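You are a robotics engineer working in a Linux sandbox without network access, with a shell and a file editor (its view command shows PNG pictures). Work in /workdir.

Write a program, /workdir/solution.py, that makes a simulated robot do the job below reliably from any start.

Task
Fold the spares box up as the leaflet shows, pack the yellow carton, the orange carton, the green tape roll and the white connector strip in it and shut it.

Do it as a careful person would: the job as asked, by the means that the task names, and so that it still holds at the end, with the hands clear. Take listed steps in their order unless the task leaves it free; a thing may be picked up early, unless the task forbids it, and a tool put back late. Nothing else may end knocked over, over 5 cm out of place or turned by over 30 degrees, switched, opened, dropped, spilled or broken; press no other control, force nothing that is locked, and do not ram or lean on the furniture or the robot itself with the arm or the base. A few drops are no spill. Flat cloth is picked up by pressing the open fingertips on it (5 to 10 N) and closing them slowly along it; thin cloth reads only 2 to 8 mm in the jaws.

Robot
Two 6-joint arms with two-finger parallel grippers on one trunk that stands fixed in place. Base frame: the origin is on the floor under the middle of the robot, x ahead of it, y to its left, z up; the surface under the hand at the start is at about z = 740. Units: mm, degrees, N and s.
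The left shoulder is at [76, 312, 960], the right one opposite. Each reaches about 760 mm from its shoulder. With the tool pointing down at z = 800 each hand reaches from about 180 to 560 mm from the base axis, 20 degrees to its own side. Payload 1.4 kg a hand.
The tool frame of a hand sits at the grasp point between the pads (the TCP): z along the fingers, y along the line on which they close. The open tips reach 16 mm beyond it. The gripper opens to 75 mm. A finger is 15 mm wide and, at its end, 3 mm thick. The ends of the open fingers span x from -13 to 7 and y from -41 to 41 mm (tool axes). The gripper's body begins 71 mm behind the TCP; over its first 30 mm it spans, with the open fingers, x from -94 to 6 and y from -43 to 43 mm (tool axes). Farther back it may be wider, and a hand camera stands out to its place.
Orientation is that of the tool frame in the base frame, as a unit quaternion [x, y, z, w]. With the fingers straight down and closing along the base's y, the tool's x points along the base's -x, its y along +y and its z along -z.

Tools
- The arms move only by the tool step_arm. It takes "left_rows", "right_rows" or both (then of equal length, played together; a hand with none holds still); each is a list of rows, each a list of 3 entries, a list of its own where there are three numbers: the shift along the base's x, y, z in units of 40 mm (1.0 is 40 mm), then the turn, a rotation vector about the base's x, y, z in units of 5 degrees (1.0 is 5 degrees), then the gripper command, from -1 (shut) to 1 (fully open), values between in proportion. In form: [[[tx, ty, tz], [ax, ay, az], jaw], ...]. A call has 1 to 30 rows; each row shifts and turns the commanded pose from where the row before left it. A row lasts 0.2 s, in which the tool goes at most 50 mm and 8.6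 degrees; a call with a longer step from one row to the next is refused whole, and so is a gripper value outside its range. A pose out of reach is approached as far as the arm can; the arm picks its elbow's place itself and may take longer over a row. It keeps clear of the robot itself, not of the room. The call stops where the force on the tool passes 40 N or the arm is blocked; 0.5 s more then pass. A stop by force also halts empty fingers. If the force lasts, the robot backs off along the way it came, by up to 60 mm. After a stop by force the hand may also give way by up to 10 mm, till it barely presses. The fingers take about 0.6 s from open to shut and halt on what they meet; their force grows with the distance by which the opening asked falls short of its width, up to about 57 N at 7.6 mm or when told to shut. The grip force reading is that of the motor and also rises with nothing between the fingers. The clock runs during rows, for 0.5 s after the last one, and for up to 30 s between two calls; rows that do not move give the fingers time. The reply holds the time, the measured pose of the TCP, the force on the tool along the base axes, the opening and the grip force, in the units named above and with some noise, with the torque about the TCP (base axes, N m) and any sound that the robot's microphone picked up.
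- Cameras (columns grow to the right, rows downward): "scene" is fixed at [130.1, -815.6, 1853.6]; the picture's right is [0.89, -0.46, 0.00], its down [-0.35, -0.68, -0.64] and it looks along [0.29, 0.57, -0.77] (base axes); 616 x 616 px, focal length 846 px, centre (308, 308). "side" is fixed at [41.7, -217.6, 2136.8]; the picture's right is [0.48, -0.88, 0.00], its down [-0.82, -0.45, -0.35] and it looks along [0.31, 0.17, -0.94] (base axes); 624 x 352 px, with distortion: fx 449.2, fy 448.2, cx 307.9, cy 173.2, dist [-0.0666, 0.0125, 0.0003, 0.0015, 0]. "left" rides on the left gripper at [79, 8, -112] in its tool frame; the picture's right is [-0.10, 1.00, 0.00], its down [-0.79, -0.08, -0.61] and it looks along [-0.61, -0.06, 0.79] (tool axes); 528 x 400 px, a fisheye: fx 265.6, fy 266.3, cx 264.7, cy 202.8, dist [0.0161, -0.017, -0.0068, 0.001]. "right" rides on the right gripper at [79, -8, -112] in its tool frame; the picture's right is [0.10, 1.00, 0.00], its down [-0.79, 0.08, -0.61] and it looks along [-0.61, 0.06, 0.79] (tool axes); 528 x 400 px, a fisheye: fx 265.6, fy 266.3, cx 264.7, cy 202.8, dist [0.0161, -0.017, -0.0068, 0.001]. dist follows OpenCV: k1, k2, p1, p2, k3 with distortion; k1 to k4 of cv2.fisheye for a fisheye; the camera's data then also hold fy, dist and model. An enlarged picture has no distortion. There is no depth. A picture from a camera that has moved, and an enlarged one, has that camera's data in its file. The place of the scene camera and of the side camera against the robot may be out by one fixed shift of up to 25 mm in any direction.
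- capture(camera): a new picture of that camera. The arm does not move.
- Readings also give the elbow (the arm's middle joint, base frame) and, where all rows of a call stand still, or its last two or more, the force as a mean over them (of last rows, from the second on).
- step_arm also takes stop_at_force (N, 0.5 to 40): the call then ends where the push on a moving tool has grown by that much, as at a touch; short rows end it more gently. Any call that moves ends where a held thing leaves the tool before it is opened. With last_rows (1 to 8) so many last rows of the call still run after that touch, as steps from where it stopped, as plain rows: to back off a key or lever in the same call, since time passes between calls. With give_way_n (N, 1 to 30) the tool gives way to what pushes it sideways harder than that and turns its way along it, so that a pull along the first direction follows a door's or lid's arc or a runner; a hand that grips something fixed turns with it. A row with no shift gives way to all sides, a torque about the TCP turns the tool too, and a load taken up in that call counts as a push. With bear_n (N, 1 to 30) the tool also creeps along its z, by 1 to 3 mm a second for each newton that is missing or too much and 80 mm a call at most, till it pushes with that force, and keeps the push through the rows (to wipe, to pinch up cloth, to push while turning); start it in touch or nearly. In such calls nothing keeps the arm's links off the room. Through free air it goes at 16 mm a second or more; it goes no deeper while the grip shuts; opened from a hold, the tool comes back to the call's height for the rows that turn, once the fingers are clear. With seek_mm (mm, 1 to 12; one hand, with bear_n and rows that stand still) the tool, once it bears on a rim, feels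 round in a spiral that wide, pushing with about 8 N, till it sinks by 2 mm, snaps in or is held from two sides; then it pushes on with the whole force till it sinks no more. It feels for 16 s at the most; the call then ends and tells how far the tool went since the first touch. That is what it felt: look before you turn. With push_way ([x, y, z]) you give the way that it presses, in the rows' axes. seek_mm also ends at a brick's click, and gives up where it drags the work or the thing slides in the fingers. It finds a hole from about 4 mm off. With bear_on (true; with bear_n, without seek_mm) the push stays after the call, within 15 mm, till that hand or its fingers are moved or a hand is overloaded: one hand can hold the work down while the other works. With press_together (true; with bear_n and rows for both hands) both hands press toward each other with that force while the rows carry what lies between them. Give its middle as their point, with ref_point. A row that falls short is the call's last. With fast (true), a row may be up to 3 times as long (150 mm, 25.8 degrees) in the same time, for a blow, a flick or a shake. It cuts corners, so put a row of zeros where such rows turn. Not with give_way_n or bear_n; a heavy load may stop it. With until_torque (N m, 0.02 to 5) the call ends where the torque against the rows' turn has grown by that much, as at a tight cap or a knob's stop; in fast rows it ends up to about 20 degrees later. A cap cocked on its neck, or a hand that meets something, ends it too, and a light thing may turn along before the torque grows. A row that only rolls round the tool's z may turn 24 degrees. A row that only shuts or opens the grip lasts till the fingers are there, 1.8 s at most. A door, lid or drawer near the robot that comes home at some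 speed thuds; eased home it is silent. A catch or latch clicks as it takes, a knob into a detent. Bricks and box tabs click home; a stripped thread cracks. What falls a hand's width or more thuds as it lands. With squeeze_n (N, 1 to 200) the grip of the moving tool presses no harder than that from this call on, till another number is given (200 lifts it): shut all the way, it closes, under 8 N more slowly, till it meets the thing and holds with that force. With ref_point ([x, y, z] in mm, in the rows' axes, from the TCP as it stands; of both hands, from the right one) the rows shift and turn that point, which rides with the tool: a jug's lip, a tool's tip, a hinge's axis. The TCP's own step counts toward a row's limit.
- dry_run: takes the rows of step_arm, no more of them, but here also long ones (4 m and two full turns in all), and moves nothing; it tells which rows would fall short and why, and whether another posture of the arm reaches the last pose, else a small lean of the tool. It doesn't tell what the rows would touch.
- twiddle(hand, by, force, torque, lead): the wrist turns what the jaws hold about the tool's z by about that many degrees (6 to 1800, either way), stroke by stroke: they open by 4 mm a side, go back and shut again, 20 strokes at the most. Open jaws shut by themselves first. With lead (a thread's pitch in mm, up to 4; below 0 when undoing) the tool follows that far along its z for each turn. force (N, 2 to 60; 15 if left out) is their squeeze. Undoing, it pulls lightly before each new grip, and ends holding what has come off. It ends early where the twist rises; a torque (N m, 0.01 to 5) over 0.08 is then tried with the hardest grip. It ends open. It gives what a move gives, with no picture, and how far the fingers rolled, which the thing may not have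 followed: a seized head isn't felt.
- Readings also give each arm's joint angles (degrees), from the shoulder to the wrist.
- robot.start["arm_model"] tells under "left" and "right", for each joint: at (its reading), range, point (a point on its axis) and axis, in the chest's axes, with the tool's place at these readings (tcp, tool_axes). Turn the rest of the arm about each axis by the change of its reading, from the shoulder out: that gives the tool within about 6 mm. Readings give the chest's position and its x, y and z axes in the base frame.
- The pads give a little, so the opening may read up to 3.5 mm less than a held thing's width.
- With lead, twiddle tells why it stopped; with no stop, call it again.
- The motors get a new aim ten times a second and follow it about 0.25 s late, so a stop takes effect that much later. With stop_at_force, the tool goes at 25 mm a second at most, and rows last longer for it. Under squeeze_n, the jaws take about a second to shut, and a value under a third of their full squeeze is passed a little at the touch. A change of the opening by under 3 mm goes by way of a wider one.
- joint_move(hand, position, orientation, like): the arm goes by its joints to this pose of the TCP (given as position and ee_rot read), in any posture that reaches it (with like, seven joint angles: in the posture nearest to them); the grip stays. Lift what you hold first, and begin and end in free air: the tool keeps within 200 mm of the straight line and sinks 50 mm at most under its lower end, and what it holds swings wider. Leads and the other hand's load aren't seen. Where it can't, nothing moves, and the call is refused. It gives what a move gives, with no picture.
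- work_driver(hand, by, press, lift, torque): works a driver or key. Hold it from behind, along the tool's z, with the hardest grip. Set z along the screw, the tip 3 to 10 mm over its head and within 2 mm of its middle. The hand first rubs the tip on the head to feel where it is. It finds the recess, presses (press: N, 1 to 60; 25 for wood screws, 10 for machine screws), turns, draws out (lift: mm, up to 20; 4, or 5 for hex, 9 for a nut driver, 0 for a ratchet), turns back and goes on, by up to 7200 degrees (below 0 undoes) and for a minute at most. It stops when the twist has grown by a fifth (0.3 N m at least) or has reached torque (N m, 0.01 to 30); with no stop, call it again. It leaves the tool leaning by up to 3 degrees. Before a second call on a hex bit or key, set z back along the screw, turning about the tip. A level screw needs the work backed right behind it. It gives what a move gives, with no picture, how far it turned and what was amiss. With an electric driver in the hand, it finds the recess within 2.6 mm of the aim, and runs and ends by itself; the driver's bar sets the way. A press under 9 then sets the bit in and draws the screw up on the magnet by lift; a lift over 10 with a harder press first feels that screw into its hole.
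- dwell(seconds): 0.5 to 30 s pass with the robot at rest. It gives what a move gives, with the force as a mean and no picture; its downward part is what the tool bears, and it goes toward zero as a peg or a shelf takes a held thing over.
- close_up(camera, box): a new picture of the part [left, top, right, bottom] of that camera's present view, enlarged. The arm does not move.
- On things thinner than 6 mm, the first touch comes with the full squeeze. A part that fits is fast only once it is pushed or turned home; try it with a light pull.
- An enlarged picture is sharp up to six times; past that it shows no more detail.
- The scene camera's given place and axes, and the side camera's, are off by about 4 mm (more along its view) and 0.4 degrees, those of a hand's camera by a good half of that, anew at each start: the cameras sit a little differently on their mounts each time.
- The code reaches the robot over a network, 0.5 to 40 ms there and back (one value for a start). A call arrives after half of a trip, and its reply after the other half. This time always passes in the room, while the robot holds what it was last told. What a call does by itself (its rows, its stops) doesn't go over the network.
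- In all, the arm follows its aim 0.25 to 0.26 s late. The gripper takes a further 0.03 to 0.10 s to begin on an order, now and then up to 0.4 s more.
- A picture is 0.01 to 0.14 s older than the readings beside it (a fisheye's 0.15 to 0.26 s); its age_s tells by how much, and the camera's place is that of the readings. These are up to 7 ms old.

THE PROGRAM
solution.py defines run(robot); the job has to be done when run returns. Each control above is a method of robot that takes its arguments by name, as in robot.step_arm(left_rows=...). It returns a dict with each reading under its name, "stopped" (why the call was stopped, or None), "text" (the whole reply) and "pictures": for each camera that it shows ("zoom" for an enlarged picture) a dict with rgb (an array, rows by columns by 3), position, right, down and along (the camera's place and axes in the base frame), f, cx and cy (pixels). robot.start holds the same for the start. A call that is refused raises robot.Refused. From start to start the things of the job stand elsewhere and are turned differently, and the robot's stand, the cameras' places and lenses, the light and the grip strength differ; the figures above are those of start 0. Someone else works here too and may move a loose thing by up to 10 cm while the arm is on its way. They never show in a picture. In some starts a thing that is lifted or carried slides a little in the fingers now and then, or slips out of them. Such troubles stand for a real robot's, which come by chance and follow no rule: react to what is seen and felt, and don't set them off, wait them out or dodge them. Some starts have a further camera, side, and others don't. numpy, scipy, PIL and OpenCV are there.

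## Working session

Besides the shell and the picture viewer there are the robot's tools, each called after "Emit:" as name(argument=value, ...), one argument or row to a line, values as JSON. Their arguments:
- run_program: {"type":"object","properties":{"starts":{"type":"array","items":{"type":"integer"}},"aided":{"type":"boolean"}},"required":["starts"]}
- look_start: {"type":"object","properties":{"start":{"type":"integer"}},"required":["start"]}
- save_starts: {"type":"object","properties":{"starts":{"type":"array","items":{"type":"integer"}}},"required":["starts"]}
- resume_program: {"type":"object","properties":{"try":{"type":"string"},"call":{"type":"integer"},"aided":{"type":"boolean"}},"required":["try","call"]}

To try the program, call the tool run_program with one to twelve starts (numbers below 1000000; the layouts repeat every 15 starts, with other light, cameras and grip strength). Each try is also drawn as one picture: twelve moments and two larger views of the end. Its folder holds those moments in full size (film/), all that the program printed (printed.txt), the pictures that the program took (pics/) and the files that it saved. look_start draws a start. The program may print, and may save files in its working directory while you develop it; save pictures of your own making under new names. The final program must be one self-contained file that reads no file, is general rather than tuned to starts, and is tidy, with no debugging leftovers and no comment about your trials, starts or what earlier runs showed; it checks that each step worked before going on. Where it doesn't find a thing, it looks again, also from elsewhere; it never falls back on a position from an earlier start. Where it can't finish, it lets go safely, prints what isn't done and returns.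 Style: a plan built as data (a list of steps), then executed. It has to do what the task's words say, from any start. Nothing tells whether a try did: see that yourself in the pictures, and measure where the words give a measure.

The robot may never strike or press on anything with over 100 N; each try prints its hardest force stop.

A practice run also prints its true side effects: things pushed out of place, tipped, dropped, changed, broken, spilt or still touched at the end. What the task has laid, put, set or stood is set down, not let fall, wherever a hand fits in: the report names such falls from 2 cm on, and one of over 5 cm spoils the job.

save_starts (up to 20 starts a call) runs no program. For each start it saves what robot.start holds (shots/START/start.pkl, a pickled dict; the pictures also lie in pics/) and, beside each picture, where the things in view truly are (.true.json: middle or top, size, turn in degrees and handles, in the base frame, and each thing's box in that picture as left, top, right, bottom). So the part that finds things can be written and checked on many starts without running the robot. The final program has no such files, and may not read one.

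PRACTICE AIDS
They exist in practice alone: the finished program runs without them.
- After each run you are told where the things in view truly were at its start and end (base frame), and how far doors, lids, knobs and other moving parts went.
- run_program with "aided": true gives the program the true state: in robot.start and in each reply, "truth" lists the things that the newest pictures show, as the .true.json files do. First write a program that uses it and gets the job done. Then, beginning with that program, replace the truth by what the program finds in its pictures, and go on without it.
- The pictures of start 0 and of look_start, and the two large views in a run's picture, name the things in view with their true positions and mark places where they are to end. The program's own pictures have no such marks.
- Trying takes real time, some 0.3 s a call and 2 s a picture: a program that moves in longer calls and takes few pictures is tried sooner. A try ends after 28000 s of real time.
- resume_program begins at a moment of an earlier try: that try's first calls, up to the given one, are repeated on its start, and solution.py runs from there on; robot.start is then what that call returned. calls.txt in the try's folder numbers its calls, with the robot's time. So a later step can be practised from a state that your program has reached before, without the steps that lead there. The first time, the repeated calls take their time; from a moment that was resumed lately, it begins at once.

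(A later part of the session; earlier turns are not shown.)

View /workdir/dev/ov.png

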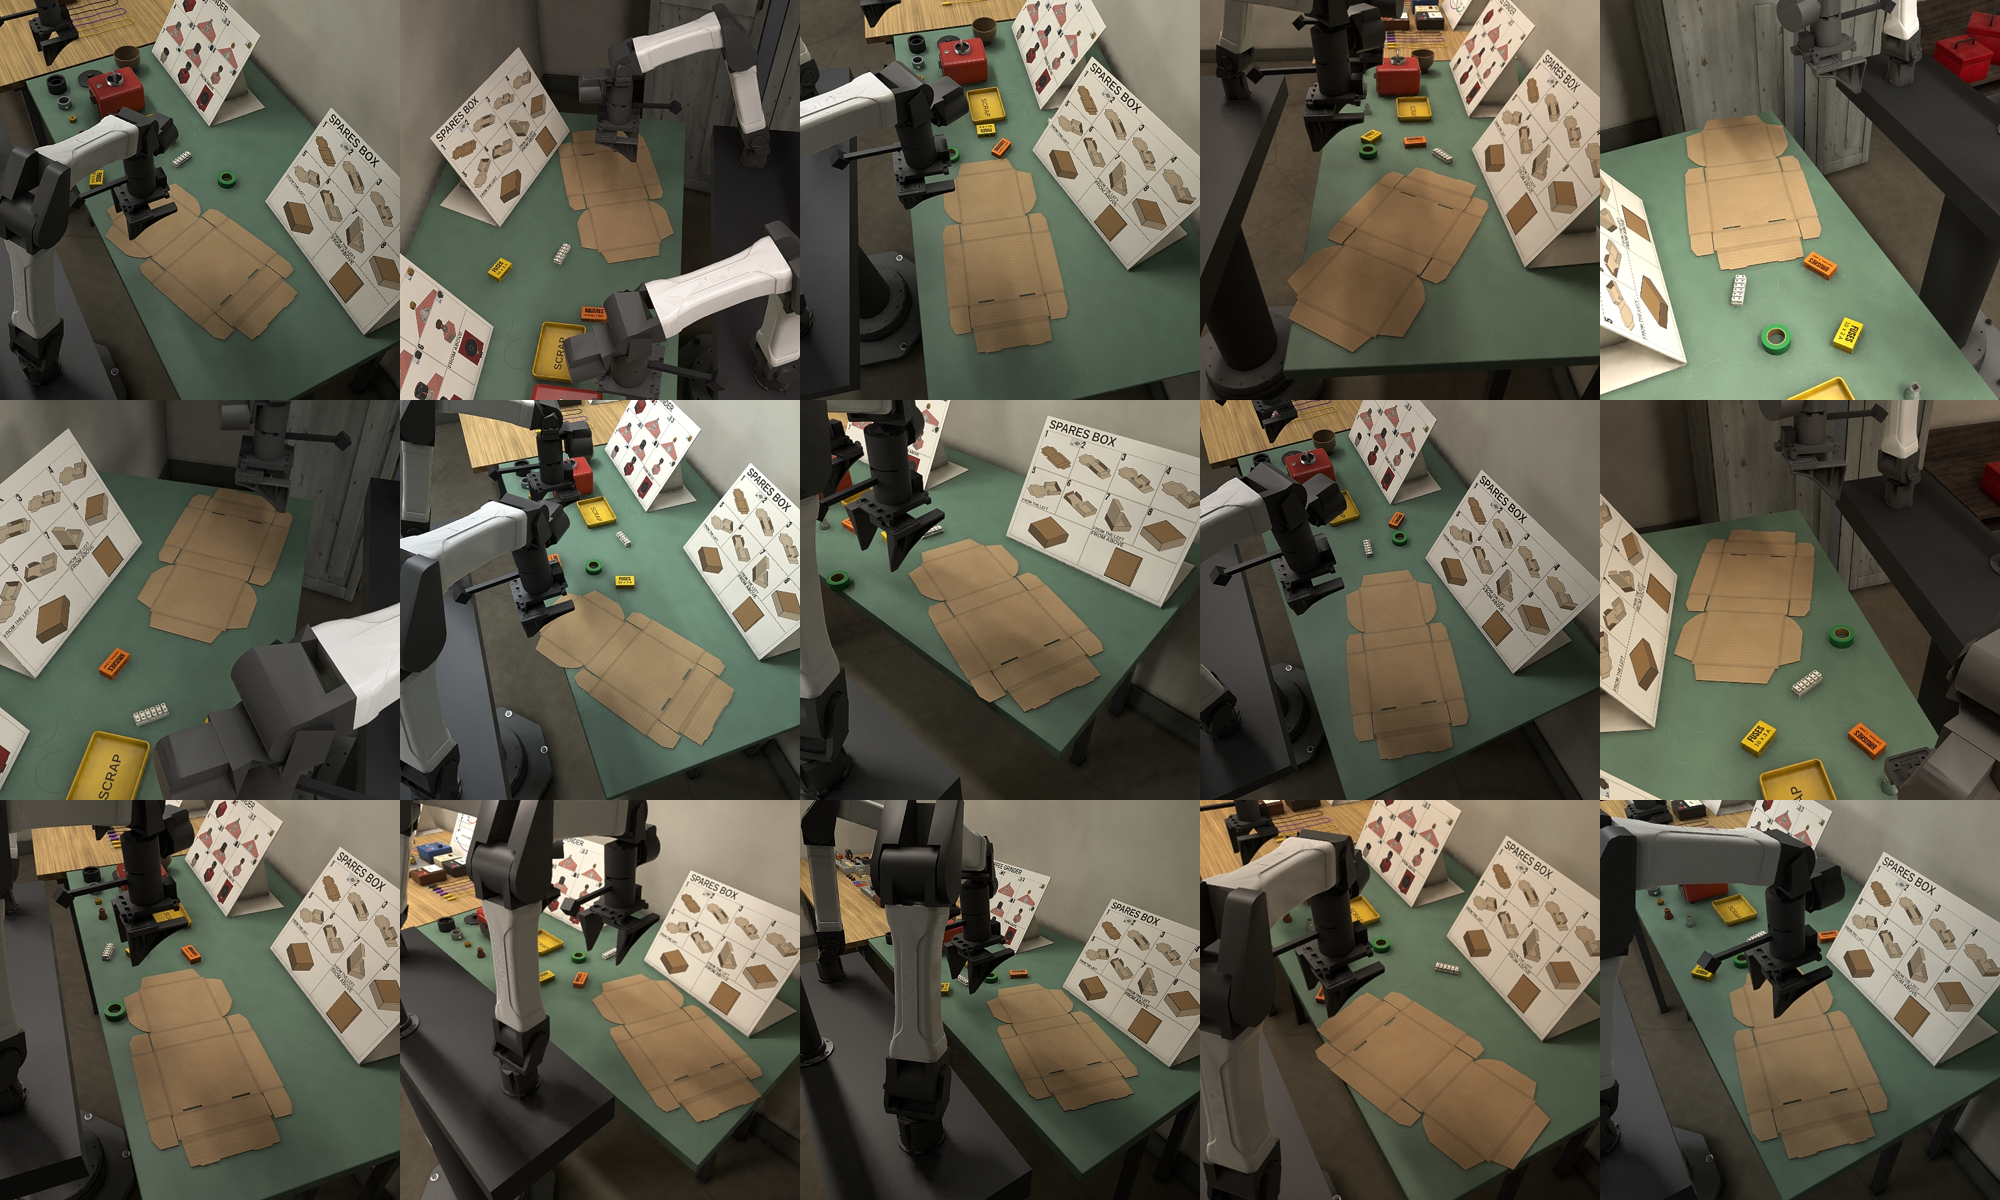

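```bash
cd /workdir; cat > solution.py <<'E'
from PIL import Image
import pickle, numpy as np
def run(robot):
    s=robot.start
    out=[]
    for i,(cam,box) in enumerate([('scene',[350,40,470,160]),('scene',[440,55,560,175]),('scene',[500,70,616,186]),('scene',[335,110,455,230]),('scene',[440,140,580,280]),('scene',[160,200,480,520]),('scene',[160,205,340,385]),('scene',[270,320,470,490]),('scene',[0,0,230,230])]):
        r=robot.close_up(camera=cam,box=box)
        Image.fromarray(r['pictures']['zoom']['rgb']).save(f'z{i}.png')
        out.append(r)
    print(r.keys())
    for t in r['truth']: print(t)
    pickle.dump(out,open('z.pkl','wb'))
    r=robot.step_arm(right_rows=[[[0,0,0.5],[0,0,0],-1]]*4)
    print(r.keys(), r['pictures'].keys(), r['text'])
    for t in r['truth']: print(t)
    r=robot.dry_run(right_rows=[[[10,0,0.5],[0,0,0],-1]]*2)
    print(r)
    r=robot.dwell(seconds=0.5)
    print(r)
E
```

```text
(no output)
```

Emit:
run_program(
  starts=[7],
  aided=true,
)

```text
start 7: the program ran to its end; ended at 4 s after 12 calls; force stops 0; side effects: none; picture: runs/003_start7/film.png
truly, at the start (base frame, mm): spares box middle [487.0, -249.0, 741.0], turned -20.0 degrees; yellow carton middle [536.0, 178.0, 749.0], turned 167.0 degrees; spares box inside top [488.0, -248.0, 743.0], turned -20.0 degrees; orange carton middle [496.0, 292.0, 749.0], turned -88.0 degrees; green tape roll middle [340.0, 126.0, 749.0], turned 28.0 degrees; white connector strip middle [610.0, 120.0, 748.0], turned 164.0 degrees; spares box left back ear middle [420.0, -112.0, 741.0], turned to 0.0 degrees (shut 90.0, open 0.0); spares box left side middle [384.0, -211.0, 741.0], turned to 0.0 degrees (shut 90.0, open 0.0); spares box left lid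 wing middle [466.0, -18.0, 741.0], turned to 0.0 degrees (shut 90.0, open 0.0); new burr middle [450.0, 355.0, 755.0], turned -90.0 degrees; spares box left front ear middle [346.0, -312.0, 741.0], turned to -0.0 degrees (shut 90.0, open 0.0); spares box back wall middle [524.0, -150.0, 741.0], turned to -0.0 degrees (shut 90.0, open 0.0); spares box lid middle [559.0, -56.0, 741.0], turned to 0.0 degrees (shut 90.0, open 0.0); spares box lid flap middle [593.0, 34.0, 741.0], turned to 0.0 degrees (shut 90.0, open 0.0); rusty burr middle [405.0, 425.0, 755.0], turned -90.0 degrees; spares box front wall middle [451.0, -349.0, 741.0], turned to -0.0 degrees (shut 90.0, open 0.0)
truly, at the end (base frame, mm): spares box middle [487.0, -249.0, 741.0], turned -20.0 degrees; yellow carton middle [536.0, 178.0, 749.0], turned 167.0 degrees; spares box inside top [488.0, -248.0, 743.0], turned -20.0 degrees; orange carton middle [496.0, 292.0, 749.0], turned -88.0 degrees; green tape roll middle [340.0, 126.0, 749.0], turned 28.0 degrees; white connector strip middle [610.0, 120.0, 748.0], turned 164.0 degrees; spares box left lid wing middle [466.0, -18.0, 741.0], turned to 0.0 degrees (shut 90.0, open 0.0); new burr middle [450.0, 355.0, 755.0], turned -90.0 degrees; spares box left back ear middle [420.0, -112.0, 741.0], turned to 0.0 degrees (shut 90.0, open 0.0); spares box left side middle [384.0, -211.0, 741.0], turned to 0.0 degrees (shut 90.0, open 0.0); spares box lid flap middle [593.0, 34.0, 741.0], turned to 0.0 degrees (shut 90.0, open 0.0); rusty burr middle [405.0, 425.0, 755.0], turned -90.0 degrees; spares box left front ear middle [346.0, -312.0, 741.0], turned to -0.0 degrees (shut 90.0, open 0.0); spares box back wall middle [524.0, -150.0, 741.0], turned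 to -0.0 degrees (shut 90.0, open 0.0); spares box lid middle [559.0, -56.0, 741.0], turned to 0.0 degrees (shut 90.0, open 0.0); scrap tray middle [590.0, 350.0, 751.0], turned -90.0 degrees
truly, parts that move: spares box left back ear turns from 90 (shut) to 0 (open) degrees: 0 at the start, 0 to 0 on the way, 0 at the end; spares box left side turns from 90 (shut) to 0 (open) degrees: 0 at the start, 0 to 0 on the way, 0 at the end; spares box left lid wing turns from 90 (shut) to 0 (open) degrees: 0 at the start, 0 to 0 on the way, 0 at the end; spares box left front ear turns from 90 (shut) to 0 (open) degrees: -0 at the start, -0 to -0 on the way, -0 at the end; spares box back wall turns from 90 (shut) to 0 (open) degrees: -0 at the start, -0 to -0 on the way, -0 at the end; spares box lid turns from 90 (shut) to 0 (open) degrees: 0 at the start, 0 to 0 on the way, 0 at the end; spares box lid flap turns from 90 (shut) to 0 (open) degrees: 0 at the start, 0 to 0 on the way, 0 at the end; spares box front wall turns from 90 (shut) to 0 (open) degrees: -0 at the start, -0 to -0 on the way, -0 at the end
0], 'size': [52.0, 34.0, 19.0], 'yaw': 167.0, 'tilt': 0, 'foot_top_z': [740.0, 759.0]}, {'name': 'spares box inside', 'top': [488.0, -248.0, 743.0], 'size': [146.0, 126.0], 'yaw': -20.0}, {'name': 'orange carton', 'centre': [496.0, 292.0, 749.0], 'size': [58.0, 30.0, 18.0], 'yaw': -88.0, 'tilt': 0, 'foot_top_z': [740.0, 758.0]}, {'name': 'green tape roll', 'centre': [340.0, 126.0, 749.0], 'size': [47.0, 47.0, 19.0], 'yaw': 28.0, 'tilt': 0, 'foot_top_z': [740.0, 759.0]}, {'name': 'white connector strip', 'centre': [610.0, 120.0, 748.0], 'size': [60.0, 20.0, 17.0], 'yaw': 164.0, 'tilt': 0, 'foot_top_z': [740.0, 757.0]}, {'name': 'spares box left lid wing', 'centre':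 [466.0, -18.0, 741.0], 'handles': [[457.0, -3.0, 741.0]], 'moves': 'turns', 'axis': [0.35, 0.94, 0.0], 'pivot': [482.0, -27.0, 741.0], 'now': 0.0, 'shut_open': [90.0, 0.0]}, {'name': 'new burr', 'centre': [450.0, 355.0, 755.0], 'size': [27.0, 27.0, 30.0], 'yaw': -90.0, 'tilt': 0, 'foot_top_z': [740.0, 770.0]}, {'name': 'spares box left back ear', 'centre': [420.0, -112.0, 741.0], 'handles': [[437.0, -96.0, 741.0]], 'moves': 'turns', 'axis': [0.94, -0.35, 0.0], 'pivot': [410.0, -137.0, 741.0], 'now': 0.0, 'shut_open': [90.0, 0.0]}, {'name': 'spares box left side', 'centre': [384.0, -211.0, 741.0], 'moves': 'turns', 'axis': [0.35, 0.94, 0.0], 'pivot': [406.0, -219.0, 741.0], 'now': 0.0, 'shut_open': [90.0, 0.0]}, {'name': 'spares box lid flap', 'centre': [593.0, 34.0, 741.0], 'handles': [[597.0, 46.0, 741.0]], 'moves': 'turns', 'axis': [0.94, -0.35, 0.0], 'pivot': [586.0, 16.0, 741.0], 'now': 0.0, 'shut_open': [90.0, 0.0]}, {'name': 'rusty burr', 'centre': [405.0, 425.0, 755.0], 'size': [27.0, 27.0, 30.0], 'yaw': -90.0, 'tilt': 0, 'foot_top_z': [740.0, 770.0]}, {'name': 'spares box left front ear', 'centre': [346.0, -312.0, 741.0], 'handles': [[348.0, -336.0, 741.0]], 'moves': 'turns', 'axis': [-0.94, 0.35, 0.0], 'pivot': [356.0, -284.0, 741.0], 'now': -0.0, 'shut_open': [90.0, 0.0]}, {'name': 'spares box back wall', 'centre': [524.0, -150.0, 741.0], 'moves': 'turns', 'axis': [0.94, -0.35, 0.0], 'pivot': [516.0, -173.0, 741.0], 'now': -0.0, 'shut_open': [90.0, 0.0]}, {'name': 'spares box lid', 'centre': [559.0, -56.0, 741.0], 'moves': 'turns', 'axis': [0.94, -0.35, 0.0], 'pivot': [533.0, -128.0, 741.0], 'now': 0.0, 'shut_open': [90.0, 0.0]}, {'name': 'scrap tray', 'centre': [590.0, 350.0, 751.0], 'size': [130.0, 100.0, 22.0], 'yaw': -90.0, 'tilt': 0, 'foot_top_z': [740.0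, 762.0]}], 'pictures': {}}
```

```bash
cd /workdir; grep -v "^{'name" runs/003_start7/printed.txt | cut -c1-900; cat runs/003_start7/calls.txt; ls runs/003_start7 runs/003_start7/*/; python3 -c "
from PIL import Image
W=Image.new('RGB',(616*3,616*2))
for i in range(6): W.paste(Image.open(f'runs/003_start7/z{i}.png'),(i%3*616,i//3*616))
W.save('dev/a.png')"
```

```text
dict_keys(['stopped', 'text', '2.68 times; it has an f, cx and cy of its own', 'truth', 'pictures'])
dict_keys(['stopped', 'text', 'time_s', 'left_position', 'left_ee_rot', 'left_force', 'left_torque', 'left_finger_gap', 'left_gripper_force', 'left_joint angles', 'left_elbow', 'right_position', 'right_ee_rot', 'right_force', 'right_torque', 'right_finger_gap', 'right_gripper_force', 'right_joint angles', 'right_elbow', 'right hand out of reach, approached as far as the arm can', "right joints allow a turn about the tool's z of", 'chest position', 'chest axes', 'truth', 'pictures']) dict_keys([]) time_s: 3.0
left_position: [362.6, 160.9, 949.7]
left_ee_rot: [0.004, 1.0, 0.0, 0.006]
left_force: [-0.2, 0.2, 0.1]
left_torque: [0.01, 0.01, 0.01]
left_finger_gap: 75.2
left_gripper_force: 0.1
left_joint angles: [22.0, 22.0, 0.0, 85.0, 72.3, 90.3, 21.5]
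left_elbow: [168.2, 257.2, 1206.3]
right_position: [319.7, -104.9, 1023.1]
right_ee_rot: [-0.006, 1.0, 0.011, 0.018]
right_force: [-4.8, -3.7, -4.1]
right_torque: [0.03, -0.09, 0.01]
right_finger_gap: 0.2
right_gripper_force: 39.1
right_joint angles: [32.8, 18.7, 0.0, 72.5, 86.3, 90.1, 32.1]
right_elbow: [143.5, -241.4, 1210.7]
right hand out of reach, approached as far as the arm can: row 4 (row 4: joint 4 at its end (1 is at the shoulder); short by 9.0 mm and 0.0 degrees)
right joints allow a turn about the tool's z of: [80.0, -20.0]
chest position: [0.1, 0.0, 959.9]
chest axes: [[1.0, 0.0, 0.0], [0.0, 1.0, 0.0], [0.0, 0.0, 1.0]]
{'stopped': None, 'text': 'right hand would fall short: row 1, 2 (row 1: joint 4 at its end (1 is at the shoulder); short by 390.0 mm and 0.0 degrees; no clear posture reaches the last pose from here)', 'right hand would fall short': 'row 1, 2 (row 1: joint 4 at its end (1 is at the shoulder); short by 390.0 mm and 0.0 degrees; no clear posture reaches the last pose from here)', 'truth': [{'name': 'spares box', 'centre': [487.0, -249.0, 741.0], 'size': [173.0, 163.0, 3.0], 'yaw': -20.0, 'tilt': 0, 'foot_top_z': [740.0, 743.0]}, {'name': 'yellow carton', 'centre': [536.0, 178.0, 749.0], 'size': [52.0, 34.0, 19.0], 'yaw': 167.0, 'tilt': 0, 'foot_top_z': [740.0, 759.0]}, {'name': 'spares box inside', 'top': [488.0, -248.0, 743.0], 'size': [146.0, 126.0], 'yaw': -20.0}, {'name': 'orange carton', 'centre': [496.0, 292.0, 749.0], 'size': [58.0, 30.0, 18.0], 'yaw': -88.0, 'tilt': 0, 'foot_top_z
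{'stopped': None, 'text': 'time_s: 4.0\nleft_position: [362.6, 160.9, 949.7]\nleft_ee_rot: [0.004, 1.0, 0.0, 0.006]\nleft_force: [0.2, 0.9, -0.3]\nleft_mean force: [0.17, -0.13, 0.08]\nleft_torque: [0.04, 0.01, 0.01]\nleft_finger_gap: 75.2\nleft_gripper_force: 0.0\nleft_joint angles: [22.0, 22.0, 0.0, 85.0, 72.3, 90.3, 21.5]\nleft_elbow: [168.2, 257.2, 1206.3]\nright_position: [318.9, -106.0, 1023.2]\nright_ee_rot: [-0.006, 1.0, 0.009, 0.016]\nright_force: [-5.2, -2.6, -4.2]\nright_mean force: [-5.13, -2.99, -3.82]\nright_torque: [0.07, -0.12, -0.01]\nright_finger_gap: 0.2\nright_gripper_force: 38.5\nright_joint angles: [32.8, 18.8, 0.0, 72.4, 86.7, 90.1, 32.1]\nright_elbow: [143.5, -241.4, 1210.7]\nchest position: [0.1, 0.0, 959.9]\nchest axes: [[1.0, 0.0, 0.0], [0.0, 1.0, 0.0], [0.0, 0.0, 1.0]]', 'time_s': 4.0, 'left_position': [362.6, 160.9, 949.7], 'left_ee_rot': [0.004, 1.0, 0.0, 0.
1 0.0 s close_up
2 0.2 s close_up
3 0.4 s close_up
4 0.6 s close_up
5 0.8 s close_up
6 0.9 s close_up
7 1.1 s close_up
8 1.3 s close_up
9 1.5 s close_up
10 3.0 s step_arm
11 3.0 s dry_run
12 4.0 s dwell
runs/003_start7:
calls.txt
film
film.png
pics
printed.txt
solution.py
z.pkl
z0.png
z1.png
z2.png
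z3.png
z4.png
z5.png
z6.png
z7.png
z8.png

runs/003_start7/film/:
00_0s.png
01_0s.png
02_0s.png
03_0s.png
04_0s.png
05_0s.png
06_4s.png
07_4s.png
08_4s.png
09_4s.png
10_4s.png
11_4s.png

runs/003_start7/pics/:
000_left.json
000_left.png
000_right.json
000_right.png
000_scene.json
000_scene.png
000_side.json
000_side.png
001_zoom.json
001_zoom.png
002_zoom.json
002_zoom.png
003_zoom.json
003_zoom.png
004_zoom.json
004_zoom.png
005_zoom.json
005_zoom.png
006_zoom.json
006_zoom.png
007_zoom.json
007_zoom.png
008_zoom.json
008_zoom.png
009_zoom.json
009_zoom.png
```

View /workdir/dev/a.png

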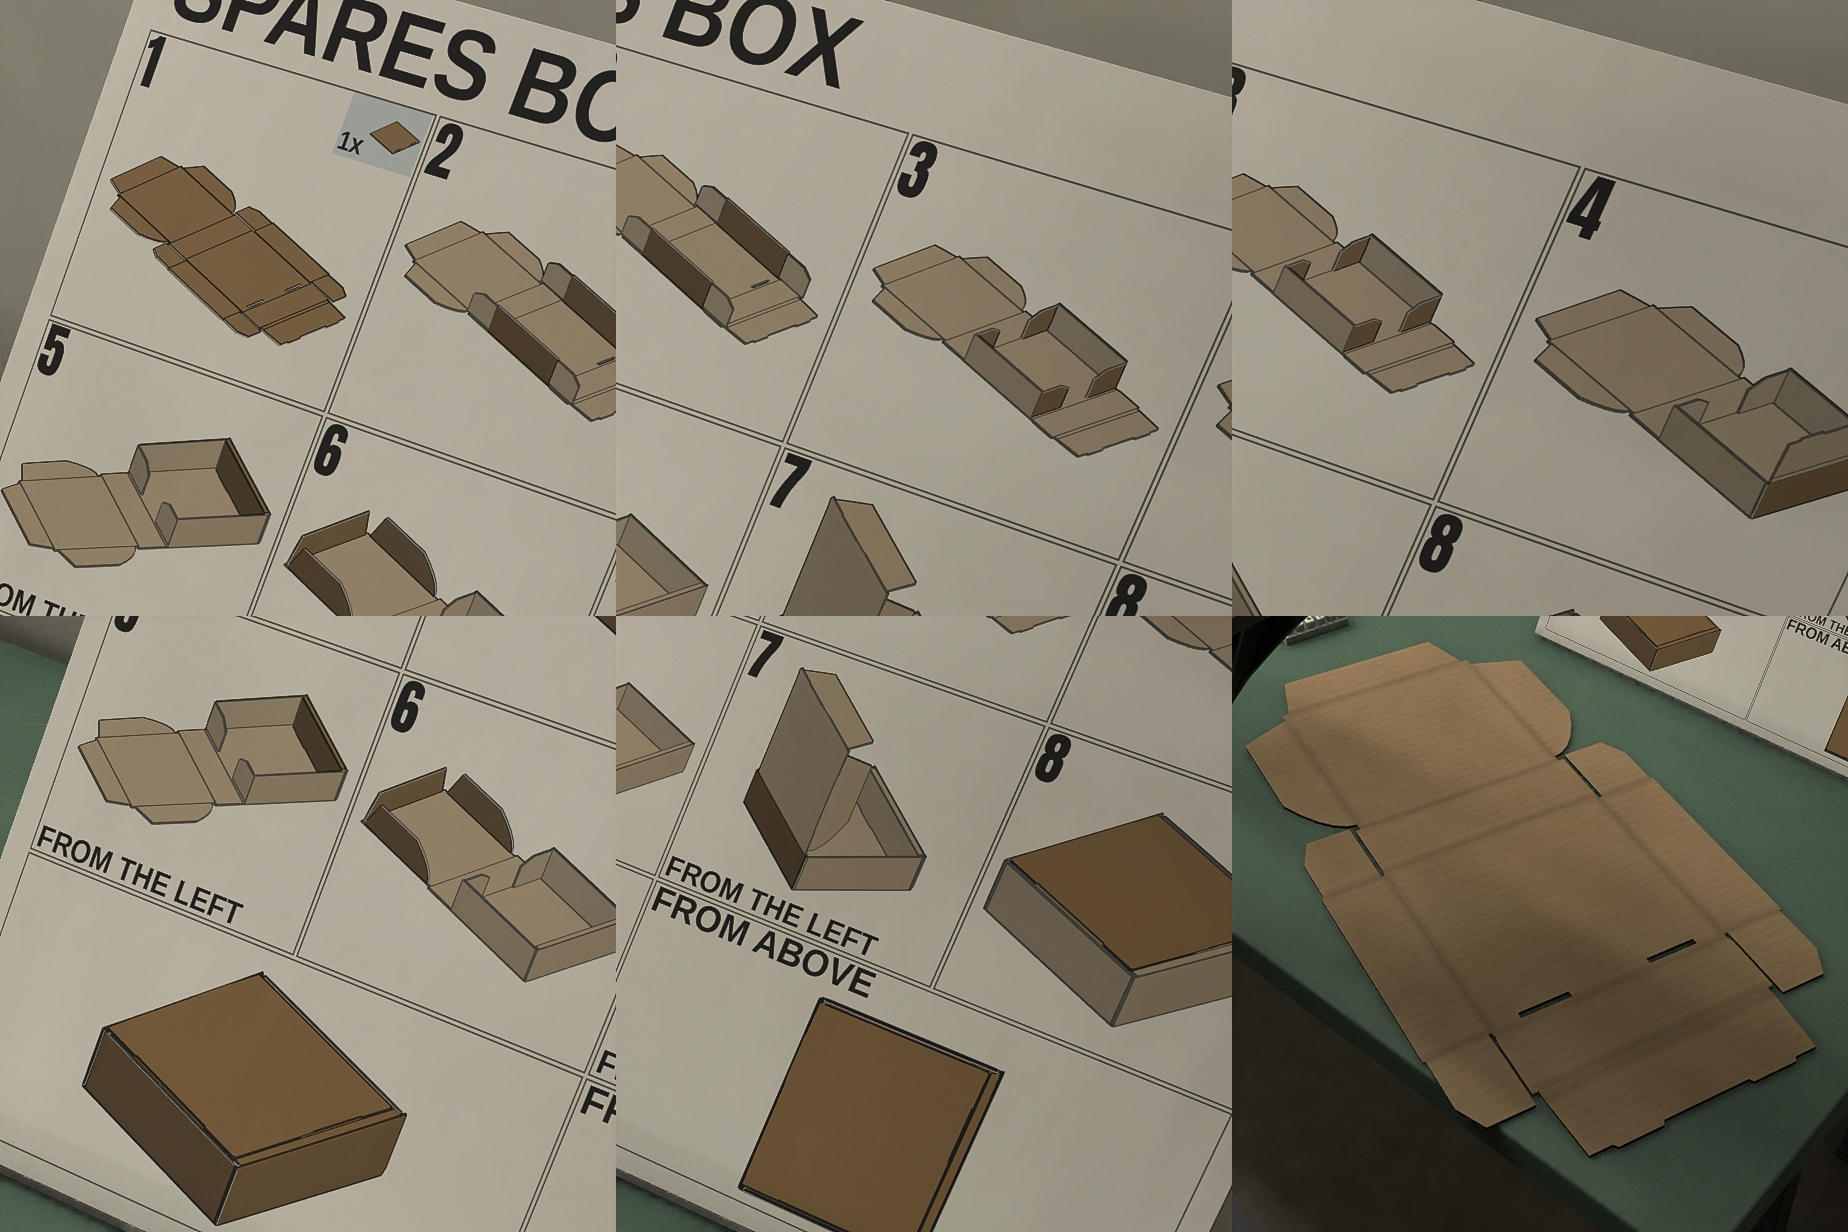

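View /workdir/runs/003_start7/film.png

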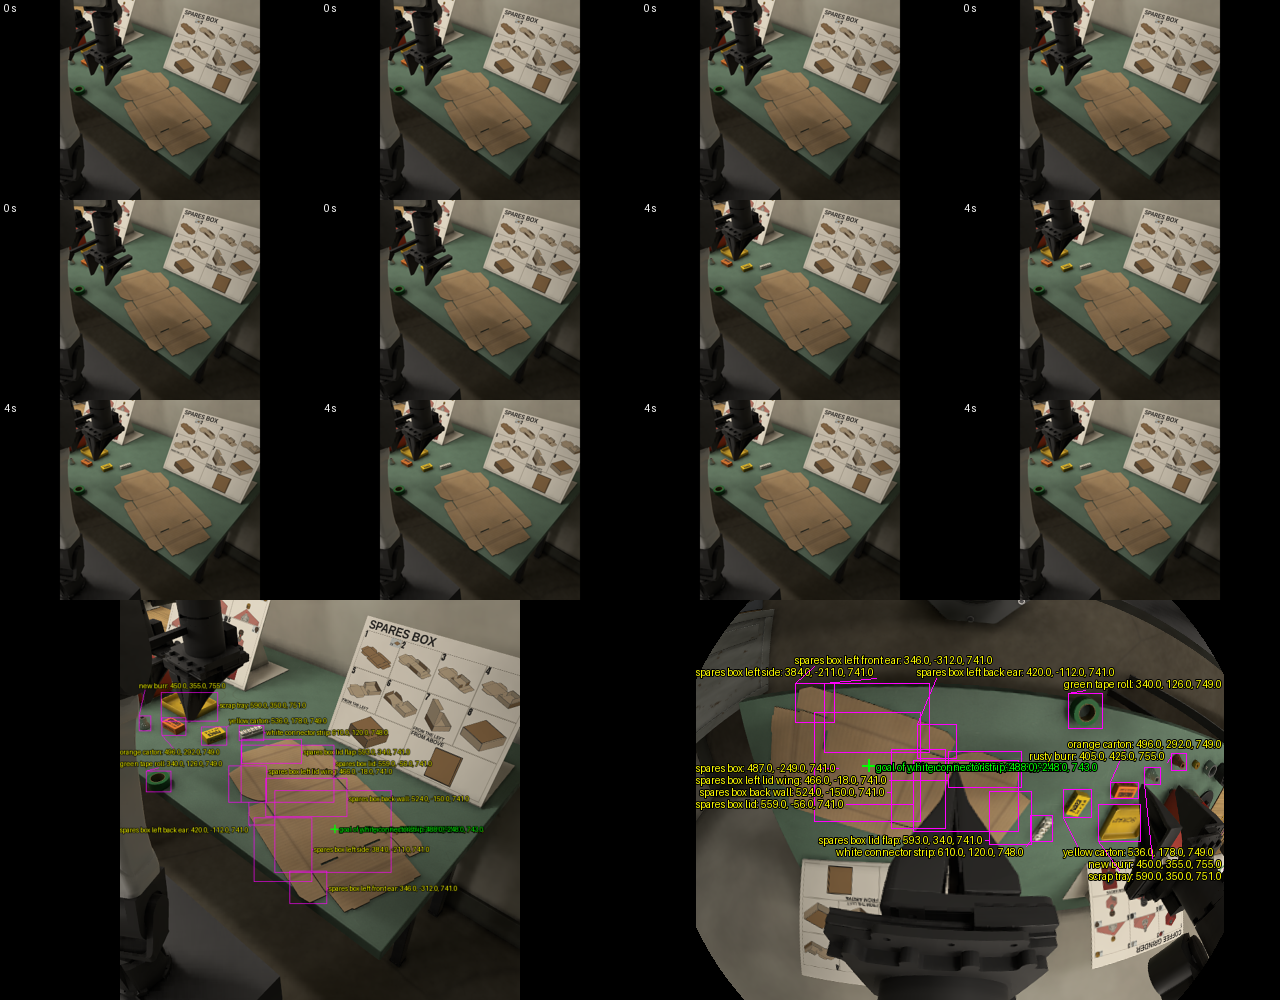

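```bash
cd /workdir; cat > dev/rect.py <<'E'
import pickle,json,numpy as np,glob,cv2
from collections import defaultdict
acc=defaultdict(list)
for s in range(15):
    T={}
    for f in glob.glob(f'shots/{s}/pics/*.true.json'):
        for t in json.load(open(f))['things']: T[t['name']]=t
    b=T['spares box']; c=np.array(b['centre'][:2]); 
    # yaw from parts
    a=np.radians(b['yaw']); R=np.array([[np.cos(a),np.sin(a)],[-np.sin(a),np.cos(a)]])
    for n,t in T.items():
        if n.startswith('spares box ') and 'pivot' in t:
            acc[n].append(np.r_[R@(t['centre'][:2]-c),R@(t['pivot'][:2]-c),R@t['axis'][:2],R@(t['handles'][0][:2]-c) if 'handles' in t else [0,0]])
np.set_printoptions(precision=1,suppress=True)
for n,v in acc.items(): print(n,len(v),np.mean(v,0))
z=pickle.load(open('runs/003_start7/z.pkl','rb'))
p=z[5]['pictures']['zoom']; print({k:v for k,v in p.items() if k!='rgb'})
a=np.radians(-20.3); S=3
u,v=np.meshgrid(np.arange(-170*S,170*S)/S,np.arange(360*S,-230*S,-1)/S)
P=np.stack([487+u*np.cos(a)-v*np.sin(a),-249+u*np.sin(a)+v*np.cos(a),u*0+743],-1)-p['position']
X=P@p['right']/(P@p['along'])*p['f']+p['cx'];Y=P@p['down']/(P@p['along'])*p['f']+p['cy']
im=cv2.remap(p['rgb'],X.astype('f4'),Y.astype('f4'),cv2.INTER_CUBIC)
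im=np.clip(im*1.5,0,255).astype('u1')
im=np.ascontiguousarray(np.rot90(im,-1))
cv2.imwrite('dev/a.png',im[...,::-1])
E
python3 dev/rect.py
```

```text
spares box left back ear 12 [-110.6  105.3 -111.4   78.2    1.    -0.  -101.   125.7]
spares box left lid wing 9 [-100.3  209.5  -81.7  206.5    0.     1.  -113.9  220.4]
spares box left side 12 [-110.8   -0.1  -86.6    0.     0.     1.     0.     0. ]
spares box back wall 12 [  0.  105.6  -0.1  81.4   1.   -0.    0.    0. ]
spares box lid 10 [  0.1 206.3   0.2 129.5   1.    0.    0.    0. ]
spares box right back ear 4 [110.5 105.  111.3  78.1   1.    0.  106.3 125.6]
spares box right side 3 [110.4   0.2  86.6  -0.3   0.   -1.    0.    0. ]
spares box right lid wing 3 [100.2 209.7  81.3 206.3   0.   -1.  113.6 220.3]
spares box right front ear 3 [ 110.3 -107.7  111.3  -78.4   -1.    -0.   106.4 -130.4]
spares box front wall 5 [   0.4 -106.2    0.3  -81.8   -1.     0.     0.     0. ]
spares box wall top 2 [   0.8 -133.5    0.9 -130.1   -1.    -0.     0.     0. ]
spares box inner wall 1 [   1.4 -160.7    0.9 -137.4   -1.    -0.     0.6 -176.5]
spares box left front ear 5 [-110.8 -107.5 -111.2  -77.9   -1.     0.  -101.  -129.8]
spares box lid flap 3 [  0.  302.2   0.2 283.    1.   -0.   -0.2 315. ]
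{'position': array([  12.2, -619.1, 1371.8]), 'right': array([ 0.7, -0.8,  0. ]), 'down': array([-0.5, -0.4, -0.7]), 'along': array([ 0.6,  0.5, -0.7]), 'f': 1288.4, 'cx': 284.9, 'cy': 207.9, 'age_s': 0.098}
```

View /workdir/dev/a.png

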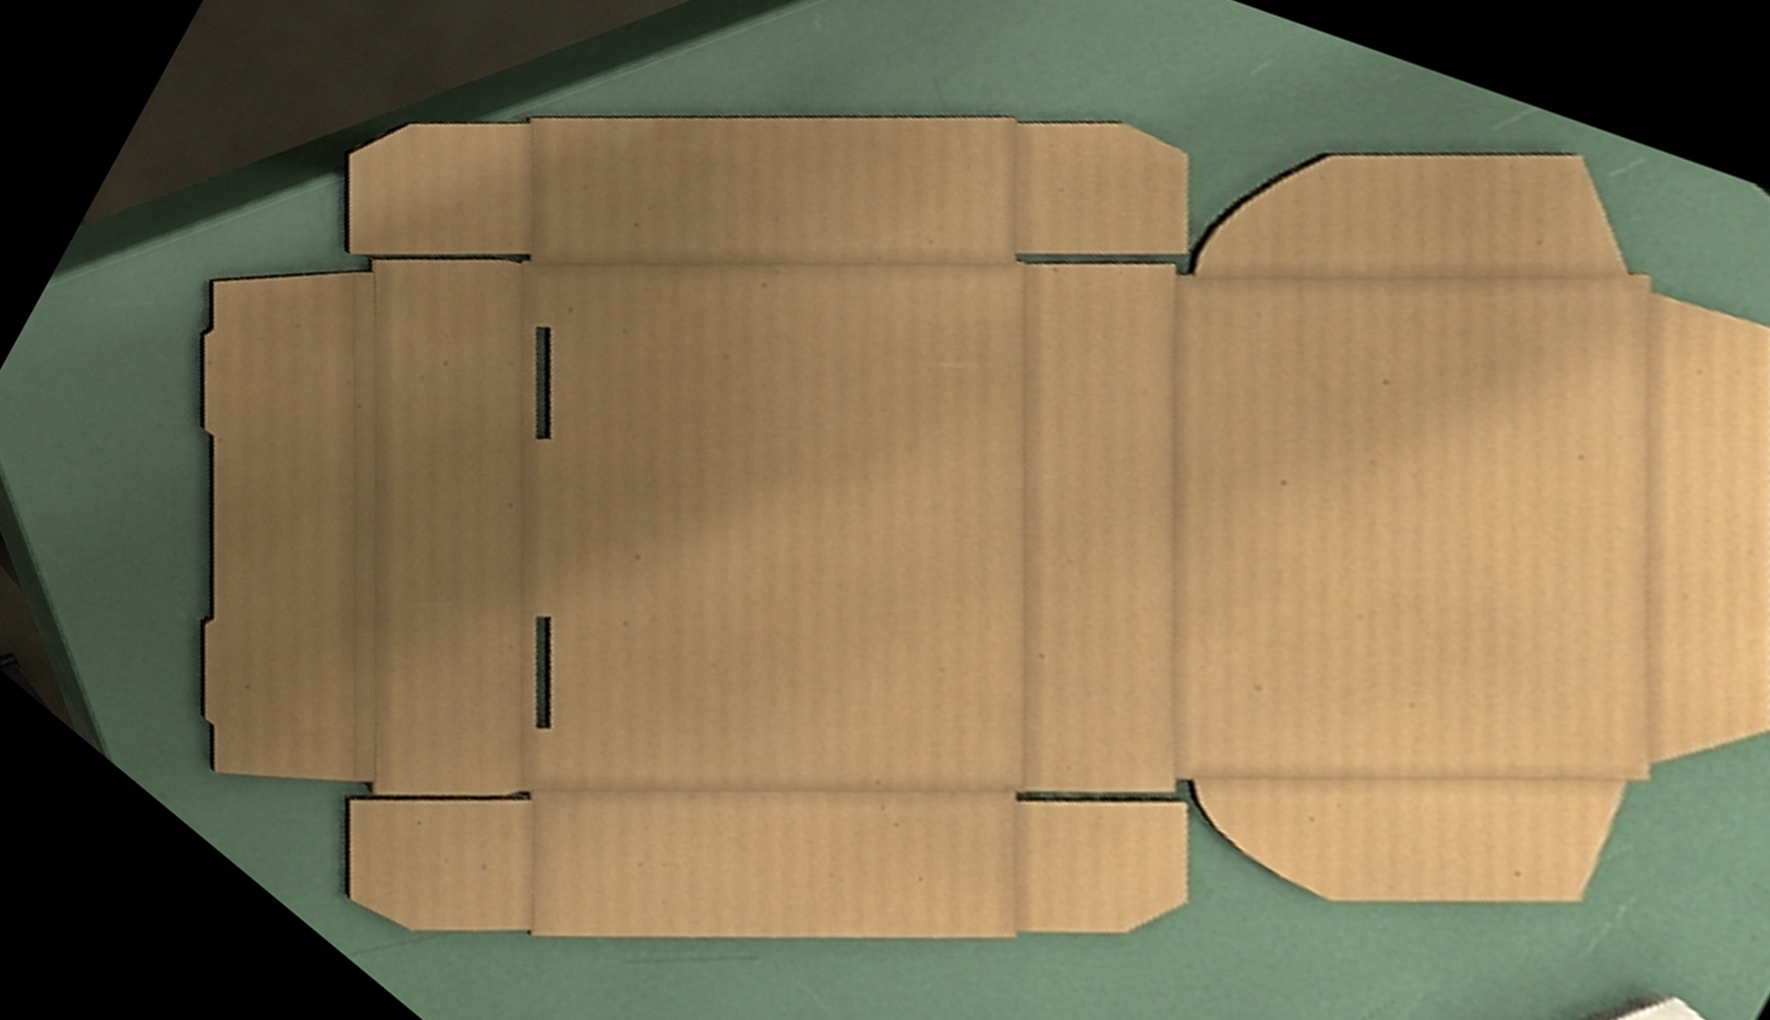

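```bash
cd /workdir; pip list 2>/dev/null | head -30; free -g; cat > dev/kin0.py <<'E'
import pickle,numpy as np
from scipy.spatial.transform import Rotation as Ro
np.set_printoptions(precision=2,suppress=True,linewidth=200)
for s in (0,1,7):
  d=pickle.load(open(f'shots/{s}/start.pkl','rb'))
  for h in ('left','right'):
    m=d['arm_model'][h]; q0=np.array([0,0,0,90,90,90,0.])
    R=np.eye(3);t=np.zeros(3); print(s,h)
    o=[]
    for i in range(7):
        if i==2: continue
        p=R@m['point'][i]+t; a=R@m['axis'][i]; a/=np.linalg.norm(a); o.append(np.r_[p,a])
        Q=Ro.from_rotvec(a*np.radians(q0[i]-m['at'][i])).as_matrix()
        R=Q@R; t=Q@(t-p)+p
    print(np.array(o)); print(R@m['tcp']+t,(R@np.array(m['tool_axes']).T).T.ravel())
E
python3 dev/kin0.py
```

```text
               total        used        free      shared  buff/cache   available
Mem:               3           0           3           0           0           3
Swap:              0           0           0
0 left
[[ 60.   300.   -40.9    0.     0.    -1.  ]
 [ 80.04 299.99   0.    -0.     1.     0.  ]
 [ 79.95 299.94 263.97  -0.     1.    -0.  ]
 [324.99 300.03 323.99  -0.     1.    -0.  ]
 [364.49 300.04 250.04   1.     0.     0.  ]
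 [325.05 300.03 214.74  -0.     0.     1.  ]]
[281.05 299.99  83.67] [-1. -0. -0. -0.  1. -0.  0. -0. -1.]
0 right
[[  60.   -300.    -40.9     0.      0.      1.  ]
 [  80.01 -299.98    0.     -0.      1.      0.  ]
 [  80.05 -299.98  264.     -0.      1.      0.  ]
 [ 325.01 -299.92  323.93   -0.      1.      0.  ]
 [ 364.53 -299.98  249.96   -1.     -0.      0.  ]
 [ 325.05 -300.01  214.71   -0.      0.     -1.  ]]
[ 280.95 -300.04   83.71] [-1. -0.  0.  0.  1.  0. -0.  0. -1.]
1 left
[[ 60.   300.   -40.9    0.     0.    -1.  ]
 [ 80.01 299.95   0.    -0.     1.     0.  ]
 [ 79.97 300.02 263.98  -0.     1.     0.  ]
 [324.93 299.99 324.04  -0.     1.     0.  ]
 [364.51 300.   250.     1.     0.     0.  ]
 [324.96 300.   214.72  -0.     0.     1.  ]]
[280.95 300.    83.72] [-1. -0. -0. -0.  1.  0.  0. -0. -1.]
1 right
[[  60.   -300.    -40.9     0.      0.      1.  ]
 [  79.96 -299.93   -0.      0.      1.      0.  ]
 [  79.97 -299.96  264.05    0.      1.     -0.  ]
 [ 324.98 -300.03  324.02    0.      1.      0.  ]
 [ 364.48 -300.02  249.98   -1.      0.     -0.  ]
 [ 325.02 -300.04  214.71    0.      0.     -1.  ]]
[ 281.04 -300.     83.69] [-1.  0. -0.  0.  1. -0.  0.  0. -1.]
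7 left
[[ 60.   300.   -40.9    0.     0.    -1.  ]
 [ 79.96 300.     0.    -0.     1.     0.  ]
 [ 79.97 299.94 264.01  -0.     1.    -0.  ]
 [324.98 299.97 324.01  -0.     1.     0.  ]
 [364.49 300.03 250.06   1.     0.     0.  ]
 [324.98 299.98 214.7   -0.    -0.     1.  ]]
[281.   299.97  83.72] [-1. -0. -0. -0.  1.  0.  0.  0. -1.]
7 right
[[  60.   -300.    -40.9     0.      0.      1.  ]
 [  80.03 -299.96    0.     -0.      1.      0.  ]
 [  80.03 -299.98  263.97   -0.      1.     -0.  ]
 [ 325.01 -300.01  323.96   -0.      1.     -0.  ]
 [ 364.51 -300.03  249.97   -1.     -0.     -0.  ]
 [ 324.94 -299.98  214.75   -0.     -0.     -1.  ]]
[ 280.99 -299.92   83.72] [-1. -0. -0. -0.  1. -0. -0. -0. -1.]
```

```bash
cd /workdir; cat > dev/kin.py <<'E'
import numpy as np
from scipy.spatial.transform import Rotation as Rot
def rx(a): return Rot.from_euler('x',a,degrees=True).as_matrix()
def ry(a): return Rot.from_euler('y',a,degrees=True).as_matrix()
def rz(a): return Rot.from_euler('z',a,degrees=True).as_matrix()
DOWN=np.diag([-1.,1,-1])
SIDE={'left':1,'right':-1}
LO=np.array([-148,-88,2,-88,2,-118.]);HI=np.array([173,118,175,88,178,118.])
def ik(hand,p,R):
    s=SIDE[hand]
    w=p-44*R[:,0]-166.3*R[:,2]-np.array([60,300*s,960.])
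    az=np.degrees(np.arctan2(w[1],w[0]))
    phi,b,c=Rot.from_matrix(rz(-az)@R@DOWN).as_euler('YXZ',degrees=True)
    r=np.hypot(w[0],w[1])-20+74*np.sin(np.radians(phi)); z=w[2]+74*np.cos(np.radians(phi))
    d=np.hypot(r,z); L1,L2=264,252.24
    ce=(d*d-L1*L1-L2*L2)/(2*L1*L2)
    e=np.arccos(np.clip(ce,-1,1))
    q2=np.degrees(np.arctan2(r,z)-np.arctan2(L2*np.sin(e),L1+L2*np.cos(e)))
    q3=np.degrees(e)+13.76
    q4=phi-q2-q3+180
    q=np.array([-s*az,q2,q3,q4,90+s*b,s*c])
    return q,516.24-d
def fk(hand,q):
    s=SIDE[hand]; R=rz(-s*q[0]); p=np.array([60,300*s,960.])+R@[20,0,0]; pts=[p]
    R=R@ry(q[1]); p=p+R@[0,0,264]; pts.append(p)
    R=R@ry(q[2]-90); p=p+R@[245,0,60]; pts.append(p)
    R=R@ry(q[3]-90); p=p+R@[0,0,-74]; pts.append(p)
    R=R@rx(s*(q[4]-90))@rz(s*q[5])@DOWN
    return p+R@[44,0,166.3],R,pts
if __name__=='__main__':
    import pickle
    np.set_printoptions(precision=2,suppress=True)
    for s in (0,1,7):
        d=pickle.load(open(f'shots/{s}/start.pkl','rb'))
        for h in SIDE:
            q=np.delete(d[h+'_joint angles'],2)
            print(ik(h,np.array(d[h+'_position']),Rot.from_quat(d[h+'_ee_rot']).as_matrix()),q,fk(h,q)[0]-d[h+'_position'])
E
python3 dev/kin.py
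cat > solution.py <<'E'
import sys,os,pickle,time, numpy as np
from PIL import Image
from scipy.spatial.transform import Rotation as Rot
def run(robot):
    print(os.getcwd(), os.path.exists('/workdir/dev/kin.py'))
    def show(t,r): 
        R=Rot.from_quat(r['right_ee_rot']).as_matrix()@np.diag([-1.,1,-1])
        print(t,r['time_s'],r['right_position'],np.round(Rot.from_matrix(R).as_rotvec(degrees=True),1),r['right_force'],r['right_finger_gap'],r['stopped'],[l for l in r['text'].split('\n') if not l.startswith(('left_','right_','chest','time'))],round(time.time()-t0,1))
    t0=time.time()
    show('s',robot.start)
    def mv(d,n,jaw=1,**k):
        r=robot.step_arm(right_rows=[[list(np.array(d)/40/n),[0,0,0],jaw]]*n,**k); show(d,r); return r
    mv([0,0,0],1);mv([0,0,0],1)
    mv([100,0,-100],6)
    mv([0,0,0],1);mv([0,0,0],1)
    mv([0,0,-50],6)
    for i in range(6): mv([2,0,0],1)
    for i in range(8): mv([-2,0,0],1)
    for i in range(6): mv([0,2,0],1)
    for i in range(8): mv([0,-2,0],1)
    for i in range(8): mv([0,0,2],1)
    for i in range(8): mv([0,0,-2],1)
    mv([0,0,-20],3,-1)
    for i in range(14): mv([0,0,-3],1,-1)
    mv([0,0,0],1,-1);mv([0,0,0],1,-1)
    mv([0,0,40],4,-1)
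    mv([0,0,-40],8,-1,stop_at_force=5)
    mv([0,0,0],1,-1)
    mv([0,0,40],4,-1)
E
```

```text
(array([-36.09,  23.35,  82.27,  72.79,  89.85, -35.05]), np.float64(89.50178380841055)) [-36.1  23.3  82.4  72.7  89.9 -35.1] [-0.26  0.1  -0.22]
(array([31.27, 15.5 , 93.31, 70.33, 88.78, 30.59]), np.float64(119.40064582579356)) [31.3 15.6 93.3 70.4 88.7 30.5] [-0.43  0.12 -0.42]
(array([-23.98,   6.68,  96.77,  77.52,  90.93, -23.29]), np.float64(129.54338950382186)) [-24.    6.7  96.8  77.5  90.9 -23.3] [-0.04  0.   -0.22]
(array([13.38, 20.37, 87.37, 71.46, 90.07, 12.81]), np.float64(102.83019714745069)) [13.4 20.4 87.3 71.5 90.1 12.8] [0.1  0.01 0.12]
(array([22.07, 22.04, 84.95, 72.38, 90.26, 21.61]), np.float64(96.3972374427816)) [22.1 22.  85.  72.3 90.3 21.5] [ 0.05 -0.02 -0.04]
(array([32.88, 18.43, 89.62, 71.09, 90.14, 32.19]), np.float64(108.98479124306903)) [32.9 18.4 89.6 71.1 90.1 32.2] [-0.1   0.23  0.26]
```

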